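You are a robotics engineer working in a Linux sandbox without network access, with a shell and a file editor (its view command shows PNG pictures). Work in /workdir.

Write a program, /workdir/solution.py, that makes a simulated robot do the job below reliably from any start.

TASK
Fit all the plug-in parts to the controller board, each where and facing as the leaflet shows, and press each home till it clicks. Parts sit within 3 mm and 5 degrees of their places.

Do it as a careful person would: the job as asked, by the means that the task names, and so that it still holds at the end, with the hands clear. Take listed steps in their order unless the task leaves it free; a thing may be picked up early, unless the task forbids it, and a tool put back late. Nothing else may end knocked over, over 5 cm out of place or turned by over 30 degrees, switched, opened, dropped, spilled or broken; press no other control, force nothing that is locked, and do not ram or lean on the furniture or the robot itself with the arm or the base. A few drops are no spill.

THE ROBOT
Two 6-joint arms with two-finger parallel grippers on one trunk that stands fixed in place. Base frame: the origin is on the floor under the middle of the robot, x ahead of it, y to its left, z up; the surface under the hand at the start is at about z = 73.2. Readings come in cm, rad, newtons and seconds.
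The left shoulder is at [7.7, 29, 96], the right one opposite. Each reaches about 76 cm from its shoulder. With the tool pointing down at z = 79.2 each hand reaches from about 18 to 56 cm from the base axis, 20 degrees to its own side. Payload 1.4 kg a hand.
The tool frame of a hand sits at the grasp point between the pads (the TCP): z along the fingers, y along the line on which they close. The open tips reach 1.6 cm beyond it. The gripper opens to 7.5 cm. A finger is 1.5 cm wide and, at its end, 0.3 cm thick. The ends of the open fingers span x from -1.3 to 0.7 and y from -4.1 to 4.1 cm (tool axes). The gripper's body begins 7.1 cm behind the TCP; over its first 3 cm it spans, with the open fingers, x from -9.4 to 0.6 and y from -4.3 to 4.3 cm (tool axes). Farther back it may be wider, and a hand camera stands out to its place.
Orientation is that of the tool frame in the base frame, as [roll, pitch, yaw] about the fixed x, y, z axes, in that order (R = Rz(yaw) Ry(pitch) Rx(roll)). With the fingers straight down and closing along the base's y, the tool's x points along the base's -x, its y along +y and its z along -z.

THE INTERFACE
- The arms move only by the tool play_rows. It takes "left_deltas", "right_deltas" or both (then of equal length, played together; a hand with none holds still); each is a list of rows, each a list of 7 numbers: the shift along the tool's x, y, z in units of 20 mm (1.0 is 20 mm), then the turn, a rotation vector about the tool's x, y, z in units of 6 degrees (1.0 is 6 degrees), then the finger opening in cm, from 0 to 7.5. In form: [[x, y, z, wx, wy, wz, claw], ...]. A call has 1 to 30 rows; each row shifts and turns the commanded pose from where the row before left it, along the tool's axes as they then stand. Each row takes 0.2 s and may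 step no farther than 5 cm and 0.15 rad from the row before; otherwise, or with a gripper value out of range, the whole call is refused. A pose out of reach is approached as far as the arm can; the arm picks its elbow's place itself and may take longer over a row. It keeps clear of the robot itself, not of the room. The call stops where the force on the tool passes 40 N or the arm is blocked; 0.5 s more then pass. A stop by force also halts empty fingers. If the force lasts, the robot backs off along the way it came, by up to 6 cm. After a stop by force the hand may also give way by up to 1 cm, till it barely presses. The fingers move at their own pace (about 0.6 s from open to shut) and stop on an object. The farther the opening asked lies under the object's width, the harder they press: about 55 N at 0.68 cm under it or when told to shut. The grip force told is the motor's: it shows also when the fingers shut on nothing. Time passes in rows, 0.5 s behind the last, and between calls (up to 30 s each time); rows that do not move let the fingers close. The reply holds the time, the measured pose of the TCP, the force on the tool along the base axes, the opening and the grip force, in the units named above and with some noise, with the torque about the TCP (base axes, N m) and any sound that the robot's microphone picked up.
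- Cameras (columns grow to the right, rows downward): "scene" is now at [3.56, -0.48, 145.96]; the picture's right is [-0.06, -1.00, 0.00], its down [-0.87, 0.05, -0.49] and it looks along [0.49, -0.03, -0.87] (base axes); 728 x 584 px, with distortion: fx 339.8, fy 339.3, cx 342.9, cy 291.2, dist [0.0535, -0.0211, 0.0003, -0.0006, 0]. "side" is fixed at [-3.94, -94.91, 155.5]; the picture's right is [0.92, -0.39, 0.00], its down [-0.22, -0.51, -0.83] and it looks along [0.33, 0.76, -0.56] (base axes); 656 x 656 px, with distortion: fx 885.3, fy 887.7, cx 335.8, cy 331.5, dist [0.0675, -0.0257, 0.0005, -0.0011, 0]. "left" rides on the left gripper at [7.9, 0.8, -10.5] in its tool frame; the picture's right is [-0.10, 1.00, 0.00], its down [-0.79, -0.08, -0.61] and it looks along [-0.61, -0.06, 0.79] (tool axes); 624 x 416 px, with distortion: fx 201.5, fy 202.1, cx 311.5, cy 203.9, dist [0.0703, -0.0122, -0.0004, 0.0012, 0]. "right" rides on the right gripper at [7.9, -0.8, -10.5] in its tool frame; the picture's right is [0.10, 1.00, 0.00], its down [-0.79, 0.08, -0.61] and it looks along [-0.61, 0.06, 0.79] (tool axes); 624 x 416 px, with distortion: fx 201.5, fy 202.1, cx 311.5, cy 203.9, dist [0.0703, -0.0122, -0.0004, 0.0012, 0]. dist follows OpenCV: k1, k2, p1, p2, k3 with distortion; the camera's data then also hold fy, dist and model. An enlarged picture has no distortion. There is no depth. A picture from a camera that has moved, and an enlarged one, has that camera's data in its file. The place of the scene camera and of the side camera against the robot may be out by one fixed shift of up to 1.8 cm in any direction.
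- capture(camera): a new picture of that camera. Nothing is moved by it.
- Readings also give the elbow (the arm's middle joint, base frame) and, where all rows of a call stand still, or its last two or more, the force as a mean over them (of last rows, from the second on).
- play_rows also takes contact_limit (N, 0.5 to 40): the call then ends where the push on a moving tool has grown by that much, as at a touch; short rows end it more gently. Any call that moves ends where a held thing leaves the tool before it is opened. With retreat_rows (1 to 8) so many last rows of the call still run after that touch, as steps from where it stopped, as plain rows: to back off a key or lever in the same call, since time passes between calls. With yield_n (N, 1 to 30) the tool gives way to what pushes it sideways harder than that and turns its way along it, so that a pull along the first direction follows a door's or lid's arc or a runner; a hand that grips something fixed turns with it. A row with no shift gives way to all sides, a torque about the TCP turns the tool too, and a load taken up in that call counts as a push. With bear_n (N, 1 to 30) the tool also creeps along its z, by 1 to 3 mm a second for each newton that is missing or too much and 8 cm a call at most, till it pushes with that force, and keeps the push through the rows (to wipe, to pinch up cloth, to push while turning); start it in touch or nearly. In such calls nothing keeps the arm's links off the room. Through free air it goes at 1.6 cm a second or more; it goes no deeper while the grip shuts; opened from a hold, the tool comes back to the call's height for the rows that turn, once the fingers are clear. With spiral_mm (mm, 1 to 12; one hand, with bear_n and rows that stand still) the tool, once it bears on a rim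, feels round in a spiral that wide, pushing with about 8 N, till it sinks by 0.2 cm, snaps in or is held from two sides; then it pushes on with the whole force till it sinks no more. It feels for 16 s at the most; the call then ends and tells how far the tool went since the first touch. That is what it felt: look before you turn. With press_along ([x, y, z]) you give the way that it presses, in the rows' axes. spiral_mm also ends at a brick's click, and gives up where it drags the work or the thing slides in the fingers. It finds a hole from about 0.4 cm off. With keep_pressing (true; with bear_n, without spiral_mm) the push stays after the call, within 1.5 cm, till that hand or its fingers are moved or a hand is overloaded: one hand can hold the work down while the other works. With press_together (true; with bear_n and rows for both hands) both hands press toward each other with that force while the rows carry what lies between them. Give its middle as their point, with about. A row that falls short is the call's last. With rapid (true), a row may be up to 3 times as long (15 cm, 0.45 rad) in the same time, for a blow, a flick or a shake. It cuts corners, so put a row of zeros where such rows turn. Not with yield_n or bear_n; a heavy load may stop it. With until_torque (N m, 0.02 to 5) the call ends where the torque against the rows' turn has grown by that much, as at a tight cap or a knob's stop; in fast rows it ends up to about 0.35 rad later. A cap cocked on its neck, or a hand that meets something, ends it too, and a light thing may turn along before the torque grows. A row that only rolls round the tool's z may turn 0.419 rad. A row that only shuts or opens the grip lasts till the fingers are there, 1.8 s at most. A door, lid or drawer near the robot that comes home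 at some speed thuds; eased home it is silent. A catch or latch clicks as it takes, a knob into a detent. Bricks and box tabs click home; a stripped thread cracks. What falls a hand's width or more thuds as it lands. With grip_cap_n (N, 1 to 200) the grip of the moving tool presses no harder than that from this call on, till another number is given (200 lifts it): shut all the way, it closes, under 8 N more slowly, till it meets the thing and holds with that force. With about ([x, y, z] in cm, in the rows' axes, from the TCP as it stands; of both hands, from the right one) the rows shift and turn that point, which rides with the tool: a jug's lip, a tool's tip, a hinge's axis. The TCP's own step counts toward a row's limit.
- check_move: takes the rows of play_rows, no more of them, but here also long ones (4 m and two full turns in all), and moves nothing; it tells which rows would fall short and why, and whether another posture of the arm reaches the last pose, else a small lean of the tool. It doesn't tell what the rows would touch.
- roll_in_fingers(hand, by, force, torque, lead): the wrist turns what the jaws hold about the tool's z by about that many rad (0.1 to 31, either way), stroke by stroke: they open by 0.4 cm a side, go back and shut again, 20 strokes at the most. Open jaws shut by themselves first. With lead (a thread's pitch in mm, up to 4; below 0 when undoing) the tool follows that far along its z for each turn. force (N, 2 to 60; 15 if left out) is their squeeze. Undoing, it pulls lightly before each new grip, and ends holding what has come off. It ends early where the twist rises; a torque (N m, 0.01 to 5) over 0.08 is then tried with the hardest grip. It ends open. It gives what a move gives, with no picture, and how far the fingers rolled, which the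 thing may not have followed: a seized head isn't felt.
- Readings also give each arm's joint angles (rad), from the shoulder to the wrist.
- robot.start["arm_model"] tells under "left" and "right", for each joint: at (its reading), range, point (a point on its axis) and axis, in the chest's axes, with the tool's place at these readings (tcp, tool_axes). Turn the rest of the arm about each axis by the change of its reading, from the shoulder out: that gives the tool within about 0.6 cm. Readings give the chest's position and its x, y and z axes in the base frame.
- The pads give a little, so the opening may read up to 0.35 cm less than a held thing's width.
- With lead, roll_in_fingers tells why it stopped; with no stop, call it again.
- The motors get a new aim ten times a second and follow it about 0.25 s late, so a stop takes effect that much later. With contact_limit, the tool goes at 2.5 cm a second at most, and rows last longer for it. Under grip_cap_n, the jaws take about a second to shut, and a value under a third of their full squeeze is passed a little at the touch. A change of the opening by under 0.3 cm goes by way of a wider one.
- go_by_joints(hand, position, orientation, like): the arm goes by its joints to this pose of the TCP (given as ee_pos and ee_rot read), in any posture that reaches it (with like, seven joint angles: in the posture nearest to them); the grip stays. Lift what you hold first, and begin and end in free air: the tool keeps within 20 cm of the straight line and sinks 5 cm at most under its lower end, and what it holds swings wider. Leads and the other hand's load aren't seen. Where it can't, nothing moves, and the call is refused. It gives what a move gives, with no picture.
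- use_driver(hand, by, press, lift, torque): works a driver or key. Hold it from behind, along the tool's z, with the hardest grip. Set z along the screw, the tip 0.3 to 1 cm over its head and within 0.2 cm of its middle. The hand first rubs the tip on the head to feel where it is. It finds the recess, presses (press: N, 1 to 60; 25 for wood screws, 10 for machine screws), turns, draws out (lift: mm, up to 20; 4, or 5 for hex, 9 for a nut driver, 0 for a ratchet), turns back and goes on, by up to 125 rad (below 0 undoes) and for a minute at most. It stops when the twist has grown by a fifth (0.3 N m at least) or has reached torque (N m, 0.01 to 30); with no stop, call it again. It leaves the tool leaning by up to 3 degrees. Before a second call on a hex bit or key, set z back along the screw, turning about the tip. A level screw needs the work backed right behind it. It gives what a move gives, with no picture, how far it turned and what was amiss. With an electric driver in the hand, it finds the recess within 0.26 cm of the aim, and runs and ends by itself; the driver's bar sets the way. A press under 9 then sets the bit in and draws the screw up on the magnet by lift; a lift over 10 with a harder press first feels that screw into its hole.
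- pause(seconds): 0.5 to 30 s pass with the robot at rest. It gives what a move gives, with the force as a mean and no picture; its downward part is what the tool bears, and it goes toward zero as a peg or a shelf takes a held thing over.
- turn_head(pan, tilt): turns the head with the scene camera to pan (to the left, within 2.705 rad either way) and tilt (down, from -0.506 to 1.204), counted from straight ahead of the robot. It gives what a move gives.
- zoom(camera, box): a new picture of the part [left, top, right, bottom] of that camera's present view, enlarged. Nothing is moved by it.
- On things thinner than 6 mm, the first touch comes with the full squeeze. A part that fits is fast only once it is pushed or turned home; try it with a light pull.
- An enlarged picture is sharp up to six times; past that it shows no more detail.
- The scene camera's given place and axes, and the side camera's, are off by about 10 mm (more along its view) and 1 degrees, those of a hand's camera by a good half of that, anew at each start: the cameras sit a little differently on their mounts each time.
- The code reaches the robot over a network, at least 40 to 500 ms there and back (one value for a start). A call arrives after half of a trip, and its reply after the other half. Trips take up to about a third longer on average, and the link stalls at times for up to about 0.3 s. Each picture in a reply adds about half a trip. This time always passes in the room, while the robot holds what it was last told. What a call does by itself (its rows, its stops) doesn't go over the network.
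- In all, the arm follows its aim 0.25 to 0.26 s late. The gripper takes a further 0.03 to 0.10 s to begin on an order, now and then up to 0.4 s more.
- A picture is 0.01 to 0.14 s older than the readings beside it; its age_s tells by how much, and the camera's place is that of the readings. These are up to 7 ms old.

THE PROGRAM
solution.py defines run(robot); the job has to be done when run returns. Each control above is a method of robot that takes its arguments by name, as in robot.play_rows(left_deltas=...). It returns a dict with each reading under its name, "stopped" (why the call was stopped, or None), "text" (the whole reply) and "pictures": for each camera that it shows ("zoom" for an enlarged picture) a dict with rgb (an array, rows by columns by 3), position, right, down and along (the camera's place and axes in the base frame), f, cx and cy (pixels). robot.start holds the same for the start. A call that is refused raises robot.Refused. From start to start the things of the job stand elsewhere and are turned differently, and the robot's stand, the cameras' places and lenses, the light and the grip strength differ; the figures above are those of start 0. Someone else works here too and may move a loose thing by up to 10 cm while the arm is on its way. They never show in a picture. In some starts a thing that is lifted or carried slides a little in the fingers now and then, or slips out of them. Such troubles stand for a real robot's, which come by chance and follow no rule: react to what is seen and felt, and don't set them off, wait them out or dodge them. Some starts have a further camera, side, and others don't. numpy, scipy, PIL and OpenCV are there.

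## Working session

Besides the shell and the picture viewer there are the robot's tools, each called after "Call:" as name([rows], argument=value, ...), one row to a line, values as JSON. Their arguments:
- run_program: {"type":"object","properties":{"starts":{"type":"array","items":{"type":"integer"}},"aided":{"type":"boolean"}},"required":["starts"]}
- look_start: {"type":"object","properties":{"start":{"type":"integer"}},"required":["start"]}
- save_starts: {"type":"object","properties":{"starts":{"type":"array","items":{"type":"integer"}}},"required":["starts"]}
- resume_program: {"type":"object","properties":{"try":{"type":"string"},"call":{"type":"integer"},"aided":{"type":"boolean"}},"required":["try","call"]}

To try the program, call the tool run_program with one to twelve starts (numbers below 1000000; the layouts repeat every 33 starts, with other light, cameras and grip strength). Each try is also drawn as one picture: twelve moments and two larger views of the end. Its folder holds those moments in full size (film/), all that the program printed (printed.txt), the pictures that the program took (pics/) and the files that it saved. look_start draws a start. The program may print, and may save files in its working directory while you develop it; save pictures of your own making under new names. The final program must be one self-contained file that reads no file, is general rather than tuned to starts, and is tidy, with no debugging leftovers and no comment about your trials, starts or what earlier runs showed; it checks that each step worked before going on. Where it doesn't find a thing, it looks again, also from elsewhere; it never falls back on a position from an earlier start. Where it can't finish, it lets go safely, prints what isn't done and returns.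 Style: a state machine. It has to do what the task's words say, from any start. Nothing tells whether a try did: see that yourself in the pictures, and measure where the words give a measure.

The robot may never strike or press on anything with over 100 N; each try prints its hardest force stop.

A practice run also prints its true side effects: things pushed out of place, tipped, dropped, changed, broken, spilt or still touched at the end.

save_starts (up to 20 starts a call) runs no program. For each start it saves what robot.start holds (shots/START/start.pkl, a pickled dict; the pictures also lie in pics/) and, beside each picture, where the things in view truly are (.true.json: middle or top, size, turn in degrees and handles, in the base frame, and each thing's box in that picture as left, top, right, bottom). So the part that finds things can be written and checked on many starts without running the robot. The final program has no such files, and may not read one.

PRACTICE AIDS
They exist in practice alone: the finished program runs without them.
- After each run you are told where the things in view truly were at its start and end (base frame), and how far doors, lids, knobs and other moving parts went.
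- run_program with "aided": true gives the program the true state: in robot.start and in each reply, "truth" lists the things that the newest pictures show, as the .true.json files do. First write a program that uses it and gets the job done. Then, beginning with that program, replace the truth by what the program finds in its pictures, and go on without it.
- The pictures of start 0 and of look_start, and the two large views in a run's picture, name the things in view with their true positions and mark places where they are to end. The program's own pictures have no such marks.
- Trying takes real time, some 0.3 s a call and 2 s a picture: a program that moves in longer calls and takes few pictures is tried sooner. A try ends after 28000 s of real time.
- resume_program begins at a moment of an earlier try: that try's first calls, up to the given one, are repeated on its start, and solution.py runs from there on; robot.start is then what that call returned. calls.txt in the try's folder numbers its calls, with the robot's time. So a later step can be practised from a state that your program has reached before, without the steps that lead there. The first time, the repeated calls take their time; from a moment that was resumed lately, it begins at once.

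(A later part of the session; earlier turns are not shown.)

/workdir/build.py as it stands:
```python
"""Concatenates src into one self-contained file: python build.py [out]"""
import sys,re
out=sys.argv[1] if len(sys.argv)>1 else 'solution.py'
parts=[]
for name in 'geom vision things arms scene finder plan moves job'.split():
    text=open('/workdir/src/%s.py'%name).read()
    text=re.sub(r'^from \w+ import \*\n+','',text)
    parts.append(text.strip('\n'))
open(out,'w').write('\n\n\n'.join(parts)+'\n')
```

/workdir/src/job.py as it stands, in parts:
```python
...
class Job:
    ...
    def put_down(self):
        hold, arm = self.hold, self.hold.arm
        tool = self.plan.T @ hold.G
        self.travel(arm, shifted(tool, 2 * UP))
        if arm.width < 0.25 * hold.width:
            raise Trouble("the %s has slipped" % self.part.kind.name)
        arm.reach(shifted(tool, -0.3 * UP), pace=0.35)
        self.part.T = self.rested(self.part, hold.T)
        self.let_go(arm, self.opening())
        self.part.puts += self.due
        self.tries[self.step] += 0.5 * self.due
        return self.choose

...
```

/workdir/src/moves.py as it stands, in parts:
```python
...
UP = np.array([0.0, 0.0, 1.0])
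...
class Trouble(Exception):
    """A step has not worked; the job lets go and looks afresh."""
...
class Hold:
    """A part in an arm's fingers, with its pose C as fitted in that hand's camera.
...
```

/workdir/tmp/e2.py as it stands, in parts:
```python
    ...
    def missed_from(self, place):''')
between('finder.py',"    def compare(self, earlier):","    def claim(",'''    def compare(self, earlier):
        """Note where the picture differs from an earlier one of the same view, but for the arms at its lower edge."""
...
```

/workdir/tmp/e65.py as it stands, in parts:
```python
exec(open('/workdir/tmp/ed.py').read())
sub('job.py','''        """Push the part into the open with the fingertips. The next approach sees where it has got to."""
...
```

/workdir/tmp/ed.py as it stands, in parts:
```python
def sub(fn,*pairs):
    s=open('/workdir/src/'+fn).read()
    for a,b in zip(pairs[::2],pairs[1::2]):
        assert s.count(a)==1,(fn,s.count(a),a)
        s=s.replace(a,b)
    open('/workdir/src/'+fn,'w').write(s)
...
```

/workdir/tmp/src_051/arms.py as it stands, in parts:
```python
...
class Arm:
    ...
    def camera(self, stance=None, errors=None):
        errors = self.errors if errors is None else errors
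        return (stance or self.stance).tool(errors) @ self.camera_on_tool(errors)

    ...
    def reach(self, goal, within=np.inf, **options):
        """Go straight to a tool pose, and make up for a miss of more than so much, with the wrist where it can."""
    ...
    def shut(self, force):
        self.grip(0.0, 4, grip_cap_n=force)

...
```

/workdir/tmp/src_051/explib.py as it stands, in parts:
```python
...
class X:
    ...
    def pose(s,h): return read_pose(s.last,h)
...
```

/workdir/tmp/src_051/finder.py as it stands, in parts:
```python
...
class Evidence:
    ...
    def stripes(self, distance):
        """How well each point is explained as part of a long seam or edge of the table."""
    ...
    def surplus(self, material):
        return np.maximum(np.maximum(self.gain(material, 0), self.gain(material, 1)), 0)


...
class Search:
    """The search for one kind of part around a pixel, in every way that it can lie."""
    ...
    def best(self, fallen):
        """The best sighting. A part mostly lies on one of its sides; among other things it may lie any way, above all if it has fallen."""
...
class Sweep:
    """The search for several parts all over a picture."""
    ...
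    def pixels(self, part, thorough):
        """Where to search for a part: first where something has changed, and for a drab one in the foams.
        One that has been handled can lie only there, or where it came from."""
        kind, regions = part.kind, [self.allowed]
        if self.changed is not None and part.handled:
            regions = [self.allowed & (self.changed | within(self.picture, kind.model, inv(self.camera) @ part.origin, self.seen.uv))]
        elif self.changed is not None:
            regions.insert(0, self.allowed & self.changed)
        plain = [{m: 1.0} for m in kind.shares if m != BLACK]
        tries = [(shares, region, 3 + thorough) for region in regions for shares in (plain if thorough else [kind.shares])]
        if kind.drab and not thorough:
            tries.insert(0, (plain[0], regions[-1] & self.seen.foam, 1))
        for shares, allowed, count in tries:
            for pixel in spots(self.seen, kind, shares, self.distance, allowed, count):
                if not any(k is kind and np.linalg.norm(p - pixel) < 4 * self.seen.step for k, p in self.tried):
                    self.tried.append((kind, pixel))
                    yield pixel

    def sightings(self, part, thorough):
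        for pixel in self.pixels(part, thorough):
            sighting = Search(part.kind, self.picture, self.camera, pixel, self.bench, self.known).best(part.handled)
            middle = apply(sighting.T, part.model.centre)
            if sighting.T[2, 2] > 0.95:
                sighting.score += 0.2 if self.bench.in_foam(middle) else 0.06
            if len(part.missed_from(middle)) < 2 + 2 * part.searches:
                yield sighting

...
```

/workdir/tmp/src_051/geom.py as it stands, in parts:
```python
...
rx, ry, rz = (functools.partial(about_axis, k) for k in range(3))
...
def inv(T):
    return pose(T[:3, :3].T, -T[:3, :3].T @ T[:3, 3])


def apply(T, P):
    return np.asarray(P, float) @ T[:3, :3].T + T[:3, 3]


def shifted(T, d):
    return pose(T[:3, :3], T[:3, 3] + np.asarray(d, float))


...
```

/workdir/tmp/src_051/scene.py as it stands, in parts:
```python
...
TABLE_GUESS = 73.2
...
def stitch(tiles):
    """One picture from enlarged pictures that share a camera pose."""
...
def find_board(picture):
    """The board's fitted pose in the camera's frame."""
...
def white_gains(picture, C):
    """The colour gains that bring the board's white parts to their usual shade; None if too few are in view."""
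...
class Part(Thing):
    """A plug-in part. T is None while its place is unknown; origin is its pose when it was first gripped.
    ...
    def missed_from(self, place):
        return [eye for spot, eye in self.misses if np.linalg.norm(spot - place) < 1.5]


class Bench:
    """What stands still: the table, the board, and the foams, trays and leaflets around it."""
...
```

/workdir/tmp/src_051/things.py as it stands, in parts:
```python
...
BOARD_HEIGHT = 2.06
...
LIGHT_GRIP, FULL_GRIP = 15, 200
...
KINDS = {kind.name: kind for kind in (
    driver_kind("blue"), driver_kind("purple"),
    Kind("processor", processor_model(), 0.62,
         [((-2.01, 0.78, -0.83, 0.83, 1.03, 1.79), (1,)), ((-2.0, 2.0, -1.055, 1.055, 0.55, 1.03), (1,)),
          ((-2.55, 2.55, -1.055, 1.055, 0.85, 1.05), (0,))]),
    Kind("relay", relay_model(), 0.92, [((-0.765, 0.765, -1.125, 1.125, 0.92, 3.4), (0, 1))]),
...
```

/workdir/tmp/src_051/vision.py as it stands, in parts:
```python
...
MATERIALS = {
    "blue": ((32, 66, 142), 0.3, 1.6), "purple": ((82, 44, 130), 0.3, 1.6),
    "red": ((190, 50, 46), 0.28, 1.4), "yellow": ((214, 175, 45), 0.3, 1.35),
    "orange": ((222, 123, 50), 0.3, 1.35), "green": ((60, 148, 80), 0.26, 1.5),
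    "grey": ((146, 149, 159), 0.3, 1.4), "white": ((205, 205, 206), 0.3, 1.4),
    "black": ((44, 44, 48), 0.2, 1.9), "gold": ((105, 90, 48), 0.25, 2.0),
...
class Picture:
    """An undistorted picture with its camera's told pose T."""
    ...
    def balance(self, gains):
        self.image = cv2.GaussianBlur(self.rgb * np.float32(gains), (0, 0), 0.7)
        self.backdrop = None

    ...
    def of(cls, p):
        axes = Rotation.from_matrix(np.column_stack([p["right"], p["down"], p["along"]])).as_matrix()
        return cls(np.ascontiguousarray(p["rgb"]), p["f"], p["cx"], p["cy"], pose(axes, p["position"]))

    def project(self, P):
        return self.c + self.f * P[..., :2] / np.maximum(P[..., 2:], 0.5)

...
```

```bash
cd /workdir; python pics.py 052_start228 420 3 479 538 596 627 665 786 2>&1 | tail -2; grep -n "missed" -B6 -A3 src/job.py | sed -n 1,60p; cat tmp/ff.py | head -50; ls -t tmp/*.py | head -8
```

```text
                    ~~~~~~~~^^^^^^^^
ValueError: 479 is not in list
239-        def bias(arm, grasps):
240-            tools, costs = self.part.T @ grasps.G, 0.0
241-            if self.stuck(self.part):
242-                off_centre = np.linalg.norm(apply(self.part.T, grasps.contact)[:, :2] - self.part.middle[:2], axis=1)
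243-                costs = 8 * (1 + tools[:, 2, 2]) + 2 * off_centre + 2 * grasps.cost + 3 * (np.abs(arm.solve(tools)[:, 5]) > 1.6)
244-            views = tools[:, :3] @ np.append(CAMERA_PLACE - (0, 0, BACK_OFF), 1) - self.part.middle
245:            for eye in self.part.missed_from(self.part.middle):
246-                costs = costs + 5 * np.maximum(views @ unit(eye - self.part.middle) / np.linalg.norm(views, axis=1), 0) ** 12
247-            return costs + 1.5 * (ready is not None) * ((arm is not ready) | ~alike(tools, back(arm.tool, -BACK_OFF)))
248-
--
370-
371-    def grasp(self):
372-        part, arm, grasp = self.part, self.plan.arm, self.plan.grasp
373-        part.origin = part.origin if part.handled else part.T
374-        arm.shut(LIGHT_GRIP if self.plan.action == "drop" and not self.over_board(part, 0.3) else part.kind.squeeze(grasp.width[0]))
375-        if not (arm.holds(grasp.width[0]) or self.plan.action == "drop" and arm.width > 0.05):
376:            raise Trouble("the fingers missed the " + part.kind.name)
377-        self.hold = Hold(arm, part, grasp, self.seen)
378-        return self.loosen if self.stuck(part) else self.lift
379-
import sys;sys.path.insert(0,'/workdir')
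from loc import *
np.set_printoptions(precision=2,suppress=True)
cv2.setNumThreads(1)
import json
for r in sys.argv[1:]:
    run,L,log=opened(r)
    for hand in SIDE:
        es=[e for e in log.values() if e['state']=='calibrate' and e['hand']==hand];ps=[]
        for e in es: p=picture_of(run,e['n']);p.width=e['width'];ps.append(p)
        a=Arm.__new__(Arm);out=[]
        for group in [[p] for p in ps]+[ps]:
            a.mount=es[0]['mount'];s,sh=a.find_fingers(group);out.append('%.2f%s'%(s,sh))
        print(r[-2:],hand[0],' '.join(out).replace('  ',' '))
tmp/solution_052.py
tmp/e65.py
tmp/e64.py
tmp/solution_051.py
tmp/e63.py
tmp/e62.py
tmp/r7.py
tmp/e61.py
```

View /workdir/tmp/m.jpg

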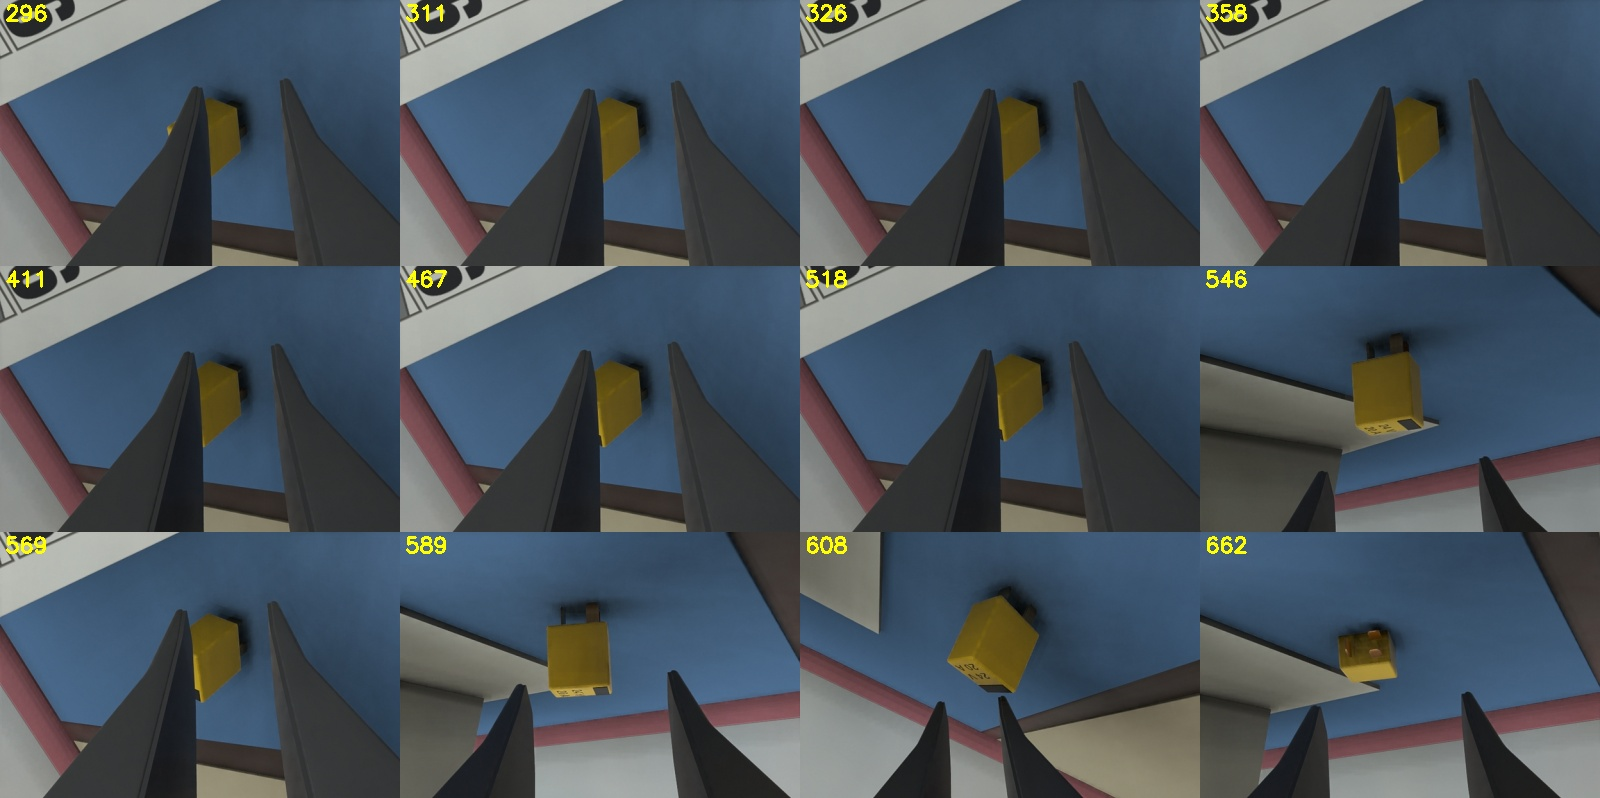

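```bash
cd /workdir; python - <<'E'
import cv2,numpy as np
ims=[]
for n in (479,538,596,627,665,786):
    im=cv2.imread(f'runs/052_start228/pics/{n}_zoom.png'); im=cv2.resize(im,(540,360)); cv2.putText(im,str(n),(2,20),0,.7,(0,255,255),2); ims.append(im)
cv2.imwrite('tmp/m.jpg',np.vstack([np.hstack(ims[:3]),np.hstack(ims[3:])]))
E
```

```text
(no output)
```

View /workdir/tmp/m.jpg

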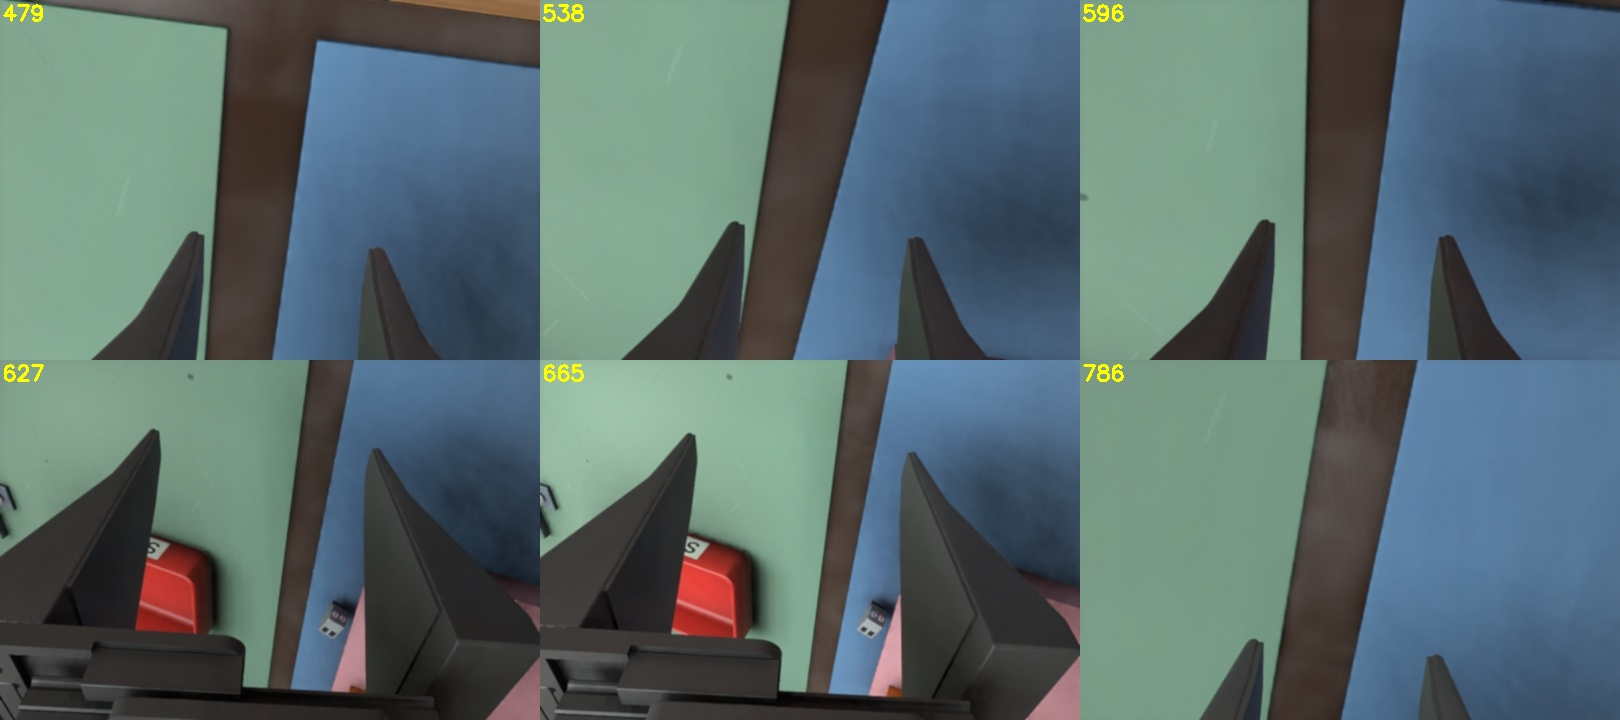

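```bash
cd /workdir; cat > tmp/z1.py <<'E'
import sys,glob,json,os;sys.path.insert(0,'/workdir/src')
from job import *
np.set_printoptions(precision=2,suppress=True)
fs=sorted(glob.glob('/workdir/runs/052_start228/pics/*_zoom.json'),key=lambda f:int(os.path.basename(f).split('_')[0]))
def load(f):
    d=json.load(open(f)); d['rgb']=cv2.imread(f[:-4]+'png')[...,::-1].copy(); return d
heads=[f for f in fs if json.load(open(f))['position'][2]>135]
print(len(heads),[os.path.basename(h)[:4] for h in heads[::8]])
p=stitch([Picture.of(load(f)) for f in heads[:8]])
b=find_board(p); p.balance(white_gains(p,b.T)); C=b.T
T=p.T@C
board=pose(rz(math.atan2(T[1,0],T[0,0])),(*T[:2,3],TABLE_GUESS+BOARD_HEIGHT))
bench=Bench(p,board@inv(C),board)
print(board[:3,3],[f.middle for f in bench.foams])
sw=Sweep(p,board@inv(C),bench,[],85.0)
part=Part(KINDS['grey plug'])
for th in (False,True):
    for s in sw.sightings(part,th):
        print(th,apply(s.T,part.model.centre),round(s.score,2),round(s.edges,2),flush=True)
uv=p.project(apply(inv(board@inv(C)),np.array([47,-36,74.2])))
s=Search(part.kind,p,board@inv(C),uv,bench,sw.known).best(False)
print('true',apply(s.T,part.model.centre),s.score,s.edges)
u,v=uv.astype(int); im=np.clip(p.image,0,255).astype(np.uint8)[max(v-200,0):v+330,max(u-250,0):u+350,::-1]
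cv2.imwrite('/workdir/tmp/m.jpg',cv2.resize(im,None,fx=1.5,fy=1.5))
E
timeout 70 python tmp/z1.py
```

```text
160 ['004_', '485_', '499_', '514_', '529_', '543_', '566_', '587_', '601_', '616_', '645_', '689_', '703_', '718_', '739_', '777_', '797_', '817_', '831_', '846_']
[47.04  0.37 75.26] [array([ 46.6 , -24.6 ,  73.95]), array([48.4 , 25.3 , 73.95])]
False [54.19 29.16 75.59] 1.06 0.63
False [ 29.4  -37.39  73.96] 0.99 0.32
False [ 32.74 -37.4   73.94] 0.93 0.3
False [ 25.29 -14.65  74.26] 0.96 0.56
True [55.64 12.96 73.93] 1.02 0.48
true [ 46.95 -34.88  74.39] 0.7704255414428629 0.6756037777537491
```

View /workdir/tmp/m.jpg

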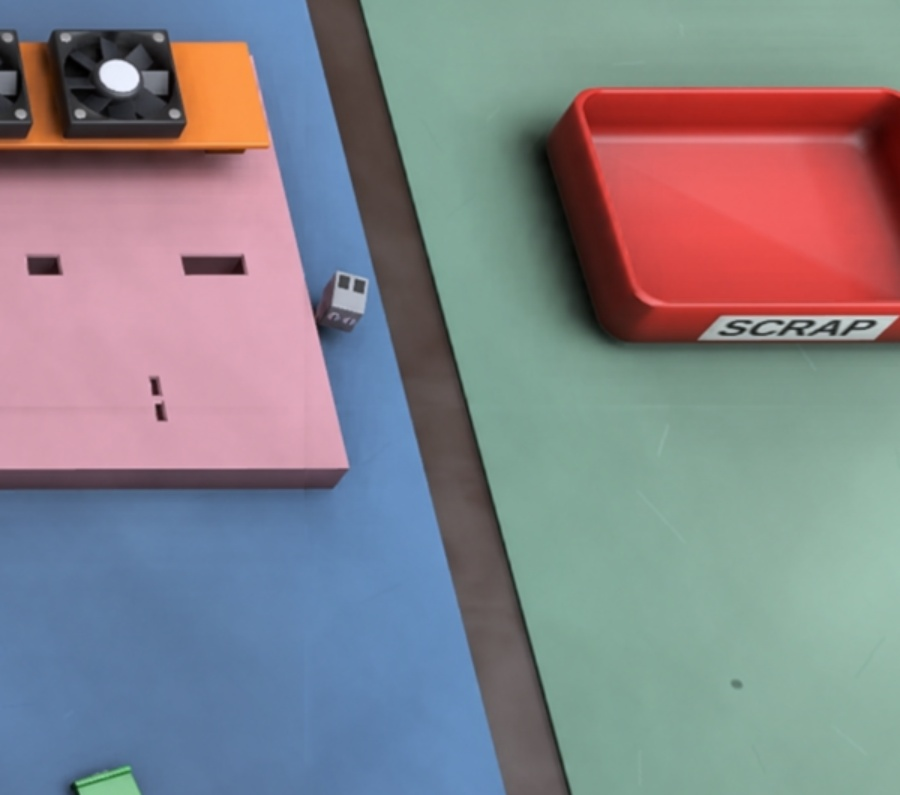

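```bash
cd /workdir; cp -r src tmp/src_052; python - <<'E'
exec(open('/workdir/tmp/ed.py').read())
sub('job.py','''        if arm.width < 0.25 * hold.width:
            raise Trouble("the %s has slipped" % self.part.kind.name)
        arm.reach(shifted(tool, -0.3 * UP), pace=0.35)''','''        if arm.width < 0.25 * hold.width:
            self.hold = self.part.T = None
            raise Trouble("the %s has slipped" % self.part.kind.name)
        arm.reach(shifted(tool, -0.3 * UP), pace=0.35)''')
sub('job.py','''        part.origin = part.origin if part.handled else part.T
        arm.shut(LIGHT_GRIP''','''        unsure = not part.handled and part.kind.drab and part.score < Sweep.SURE
        part.origin = part.origin if part.handled else part.T
        arm.shut(LIGHT_GRIP''')
sub('job.py','''            raise Trouble("the fingers missed the " + part.kind.name)
        self.hold = Hold(arm, part, grasp, self.seen)''','''            if unsure:
                part.misses.append((part.middle, arm.camera()[:3, 3]))
                part.origin = None
            raise Trouble("the fingers missed the " + part.kind.name)
        self.hold = Hold(arm, part, grasp, self.seen)''')
sub('finder.py','''        tries = [(shares, region, 3 + thorough) for region in regions for shares in (plain if thorough else [kind.shares])]''',
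'''        count = 3 + thorough * (1 + min(4 * (len(part.misses) + part.searches), 12) * (not part.handled))
        tries = [(shares, region, count) for region in regions for shares in (plain if thorough else [kind.shares])]''')
sub('finder.py','''            if len(part.missed_from(middle)) < 2 + 2 * part.searches:''','''            if part.kind.drab and part.misses and not part.handled:
                sighting.score -= 2.5 * max(0.55 - sighting.edges, 0)
            if len(part.missed_from(middle)) < 2 + 2 * part.searches:''')
E
sed -i 's/^part=Part(KINDS\[.grey plug.\])/&; part.misses=[(np.zeros(3),np.ones(3))]*3/' tmp/z1.py
cat >> tmp/z1.py <<'E'
e=sw.seen; i=np.unravel_index(np.linalg.norm(e.uv-uv,axis=2).argmin(),e.depth.shape)
sl=(slice(i[0]-8,i[0]+9,2),slice(i[1]-8,i[1]+9,2))
print(part.kind.shares, MATERIALS if len(str(MATERIALS))<200 else '')
print(e.surplus(part.kind.colour)[sl]); print(e.usual[sl]); print(e.blind[sl].astype(int)); print(e.stripes(85.0)[sl])
E
timeout 70 python tmp/z1.py
```

```text
160 ['004_', '485_', '499_', '514_', '529_', '543_', '566_', '587_', '601_', '616_', '645_', '689_', '703_', '718_', '739_', '777_', '797_', '817_', '831_', '846_']
[47.04  0.37 75.26] [array([ 46.6 , -24.6 ,  73.95]), array([48.4 , 25.3 , 73.95])]
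False [54.19 29.16 75.59] 1.06 0.63
False [ 29.4  -37.39  73.96] 0.42 0.32
False [ 32.74 -37.4   73.94] 0.31 0.3
False [ 25.29 -14.65  74.26] 0.96 0.56
True [55.64 12.96 73.93] 0.86 0.48
True [ 56.51 -28.95  73.74] 0.79 0.48
True [ 29.83 -37.43  73.94] 0.42 0.31
True [ 30.55 -37.32  74.07] 0.52 0.36
True [ 25.27 -12.97  74.29] 0.88 0.6
True [ 25.3  -14.65  74.25] 0.95 0.56
True [ 56.33 -23.56  73.75] 0.55 0.41
True [ 25.26 -14.67  74.26] 0.92 0.55
True [ 46.76 -34.67  74.22] 1.21 0.9
True [ 54.72 -23.03  75.54] 0.54 0.45
True [55.64 12.68 74.4 ] 0.67 0.43
True [53.86 10.05 74.86] 0.86 0.66
true [ 46.95 -34.88  74.39] 0.7704255414428629 0.6756037777537491
{6: np.float64(0.8303292783899114), 8: np.float64(0.11426023820138846)} 
[[0.   0.   0.   0.   0.   0.   0.   0.   0.  ]
 [0.09 0.   0.   0.   0.35 0.   0.   0.   0.  ]
 [0.15 0.46 0.24 0.   0.05 0.   0.   0.   0.  ]
 [0.25 0.4  0.42 0.   0.   0.   0.   0.   0.  ]
 [0.55 0.23 0.54 0.   0.   0.   0.   0.   0.  ]
 [0.56 0.08 0.42 0.   0.   0.5  0.   0.   0.  ]
 [0.57 0.03 0.   0.   0.   0.08 0.   0.   0.  ]
 [0.43 0.26 0.   0.   0.   0.   0.   0.   0.  ]
 [0.   0.   0.   0.   0.   0.   0.   0.   0.  ]]
[[1.   1.   1.   0.99 0.88 1.   0.99 1.   1.  ]
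 [0.91 0.99 0.99 1.   0.32 0.98 0.99 0.99 1.  ]
 [0.85 0.54 0.76 0.96 0.94 0.96 0.97 0.98 0.95]
 [0.75 0.6  0.58 1.   0.66 0.93 0.97 0.99 0.97]
 [0.45 0.77 0.46 1.   0.99 0.7  0.87 0.98 0.98]
 [0.44 0.92 0.58 1.   1.   0.39 0.92 0.97 0.99]
 [0.39 0.93 0.99 1.   1.   0.92 0.87 0.98 0.98]
 [0.56 0.69 1.   1.   1.   0.93 0.86 0.93 0.96]
 [0.99 0.99 1.   1.   1.   0.99 0.82 0.95 0.97]]
[[0 0 0 0 0 0 0 0 0]
 [0 0 0 0 0 0 0 0 0]
 [0 0 0 0 0 0 0 0 0]
 [0 0 0 0 0 0 0 0 0]
 [0 0 0 0 0 0 0 0 0]
 [0 0 0 0 0 0 0 0 0]
 [0 0 0 0 0 0 0 0 0]
 [0 0 0 0 0 0 0 0 0]
 [0 0 0 0 0 0 0 0 0]]
[[1.   1.   1.   0.99 0.88 1.   0.99 1.   1.  ]
 [0.07 0.17 0.99 1.   0.32 0.98 0.99 0.99 1.  ]
 [0.07 0.04 0.08 0.96 0.13 0.96 0.97 0.98 0.95]
 [0.04 0.04 0.05 1.   0.09 0.93 0.97 0.99 0.97]
 [0.04 0.04 0.04 1.   0.99 0.7  0.87 0.98 0.98]
 [0.06 0.05 0.05 1.   1.   0.39 0.92 0.97 0.99]
 [0.07 0.08 0.99 1.   1.   0.05 0.87 0.98 0.98]
 [0.34 0.69 1.   1.   1.   0.04 0.86 0.93 0.96]
 [0.99 0.99 1.   1.   1.   0.99 0.82 0.95 0.97]]
```

```bash
cd /workdir; python build.py && python -c "import solution" && diff tmp/solution_052.py solution.py; cp solution.py tmp/solution_053.py
```

```text
1589c1589,1590
<         tries = [(shares, region, 3 + thorough) for region in regions for shares in (plain if thorough else [kind.shares])]
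---
>         count = 3 + thorough * (1 + min(4 * (len(part.misses) + part.searches), 12) * (not part.handled))
>         tries = [(shares, region, count) for region in regions for shares in (plain if thorough else [kind.shares])]
1603a1605,1606
>             if part.kind.drab and part.misses and not part.handled:
>                 sighting.score -= 2.5 * max(0.55 - sighting.edges, 0)
2823a2827
>         unsure = not part.handled and part.kind.drab and part.score < Sweep.SURE
2826a2831,2833
>             if unsure:
>                 part.misses.append((part.middle, arm.camera()[:3, 3]))
>                 part.origin = None
2886a2894
>             self.hold = self.part.T = None
```

Call:
run_program(starts=[228,256])

```text
start 228: the program ran to its end; ended at 1173 s after 747 calls; force stops 0; side effects: none; picture: runs/053_start228/film.png
truly, at the start (base frame, cm): stepper driver middle [55.3, 34.3, 74.3], turned -128.0 degrees; stepper driver middle [48.7, -9.4, 75.4], turned 142.0 degrees; stepper driver middle [31.2, -6.1, 74.3], turned -91.0 degrees; stepper driver middle [31.0, 6.2, 74.3], turned 61.0 degrees; processor module middle [55.3, 10.5, 74.4], turned -105.0 degrees; relay middle [57.1, 4.3, 74.9], turned -101.0 degrees; memory card middle [54.8, 28.0, 75.0], turned -90.0 degrees; terminal plug middle [28.0, -14.1, 74.2], turned -88.0 degrees; terminal plug middle [34.4, -1.5, 74.2], turned -129.0 degrees; terminal plug middle [47.0, -36.0, 74.2], turned -109.0 degrees; flat fuse middle [37.1, 7.7, 73.4], turned -100.0 degrees; flat fuse middle [29.8, -25.7, 73.4], turned 106.0 degrees; fan bridge middle [54.1, -26.0, 75.8], turned -90.0 degrees; nozzle pack middle [47.5, 44.5, 74.1], turned -170.0 degrees
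truly, at the end (base frame, cm): stepper driver middle [51.1, 0.5, 76.6], turned -90.0 degrees; stepper driver middle [51.1, -2.5, 76.6], turned -90.0 degrees; stepper driver middle [51.1, 3.5, 76.6], turned -90.0 degrees; stepper driver middle [51.1, -5.5, 76.6], turned -90.0 degrees; processor module middle [47.1, 4.0, 76.3], turned -90.0 degrees; relay middle [47.1, -1.8, 77.1], turned -91.0 degrees; memory card middle [47.1, -6.8, 76.8], turned -91.0 degrees; terminal plug middle [42.8, 5.6, 76.5], turned -89.0 degrees; terminal plug middle [42.8, 2.4, 76.5], turned -89.0 degrees; terminal plug middle [42.8, -0.5, 76.5], turned -90.0 degrees; flat fuse middle [42.9, -4.0, 76.4], turned -90.0 degrees; flat fuse middle [42.9, -7.4, 76.4], turned 90.0 degrees; fan bridge middle [51.1, -1.0, 77.6], turned -90.0 degrees; teal spares box right lid wing middle [36.8, 64.5, 73.3], turned to 0.0 degrees (shut 90.0, open 0.0); nozzle pack middle [47.5, 44.5, 74.1], turned -170.0 degrees; teal spares box lid flap middle [47.0, 56.0, 73.3], turned to 0.0 degrees (shut 90.0, open 0.0)
truly, parts that move: teal spares box right lid wing turns from 90 (shut) to 0 (open) degrees: 0 at the start, 0 to 0 on the way, 0 at the end; teal spares box lid flap turns from 90 (shut) to 0 (open) degrees: 0 at the start, 0 to 0 on the way, 0 at the end; teal spares box left lid wing turns from 90 (shut) to 0 (open) degrees: 0 at the start, 0 to 0 on the way, 0 at the end
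Setback: the fingers don't get round the processor
Fitted the blue driver (X).
Fitted the blue driver (Y).
Fitted the blue driver (Z).
Fitted the purple driver (E).
Fitted the processor (CPU).
Fitted the relay (HEAT).
Fitted the card (CARD).
Fitted the green plug (POWER).
Fitted the orange plug (BED).
Setback: the grey plug isn't where it was
Setback: the grey plug isn't where it was
Setback: the grey plug isn't where it was
Fitted the grey plug (FAN).
Fitted the red fuse (10 A).
Fitted the green fuse (30 A).
Fitted the bridge (posts).

start 256: the program ran to its end; ended at 1283 s after 684 calls; force stops 0; side effects: none; picture: runs/053_start256/film.png
truly, at the start (base frame, cm): stepper driver middle [41.5, 11.9, 75.3], turned 74.0 degrees; stepper driver middle [54.8, 16.6, 74.3], turned 67.0 degrees; stepper driver middle [48.2, -1.9, 75.3], turned -147.0 degrees; stepper driver middle [34.4, 31.1, 74.3], turned 78.0 degrees; processor module middle [27.5, 12.6, 74.1], turned 170.0 degrees; relay middle [39.6, 16.5, 74.9], turned -13.0 degrees; memory card middle [49.8, 33.0, 75.0], turned -90.0 degrees; terminal plug middle [63.5, -17.2, 74.2], turned 118.0 degrees; terminal plug middle [34.7, -8.0, 74.2], turned 115.0 degrees; terminal plug middle [45.9, -8.8, 73.9], turned 127.0 degrees; flat fuse middle [54.3, -3.9, 73.4], turned 64.0 degrees; flat fuse middle [53.4, -25.9, 73.4], turned 1.0 degrees; fan bridge middle [28.9, 0.2, 75.2], turned -92.0 degrees; scrap tray middle [45.5, -46.0, 74.6], turned -90.0 degrees; nozzle pack middle [42.5, 49.5, 74.1], turned -170.0 degrees; controller board leaflet middle [67.6, 16.0, 86.5], turned -91.0 degrees
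truly, at the end (base frame, cm): stepper driver middle [46.1, 8.5, 76.5], turned -90.0 degrees; stepper driver middle [46.1, 2.5, 76.6], turned -90.0 degrees; stepper driver middle [46.1, 5.5, 76.6], turned -90.0 degrees; stepper driver middle [46.1, -0.5, 76.6], turned -90.0 degrees; processor module middle [42.1, 9.0, 76.4], turned -90.0 degrees; relay middle [42.1, 3.2, 77.1], turned -90.0 degrees; memory card middle [42.1, -1.8, 76.8], turned -90.0 degrees; terminal plug middle [37.8, 10.6, 76.5], turned -91.0 degrees; terminal plug middle [37.8, 7.4, 76.5], turned -91.0 degrees; terminal plug middle [37.8, 4.5, 76.6], turned -90.0 degrees; flat fuse middle [37.9, 1.0, 76.4], turned -90.0 degrees; flat fuse middle [37.9, -2.4, 76.4], turned 90.0 degrees; fan bridge middle [46.1, 4.0, 77.6], turned -90.0 degrees; scrap tray middle [45.5, -46.0, 74.6], turned -90.0 degrees; nozzle pack middle [42.5, 49.5, 74.1], turned -170.0 degrees; teal spares box right lid wing middle [31.8, 69.5, 73.3], turned to 0.0 degrees (shut 90.0, open 0.0)
truly, parts that move: teal spares box right lid wing turns from 90 (shut) to 0 (open) degrees: 0 at the start, 0 to 0 on the way, 0 at the end; teal spares box lid flap turns from 90 (shut) to 0 (open) degrees: 0 at the start, 0 to 0 on the way, 0 at the end
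Fitted the blue driver (X).
Fitted the blue driver (Y).
Fitted the blue driver (Z).
Fitted the purple driver (E).
Fitted the processor (CPU).
Fitted the relay (HEAT).
Fitted the card (CARD).
Fitted the green plug (POWER).
Fitted the orange plug (BED).
Fitted the grey plug (FAN).
Fitted the red fuse (10 A).
Fitted the green fuse (30 A).
Fitted the bridge (posts).
```

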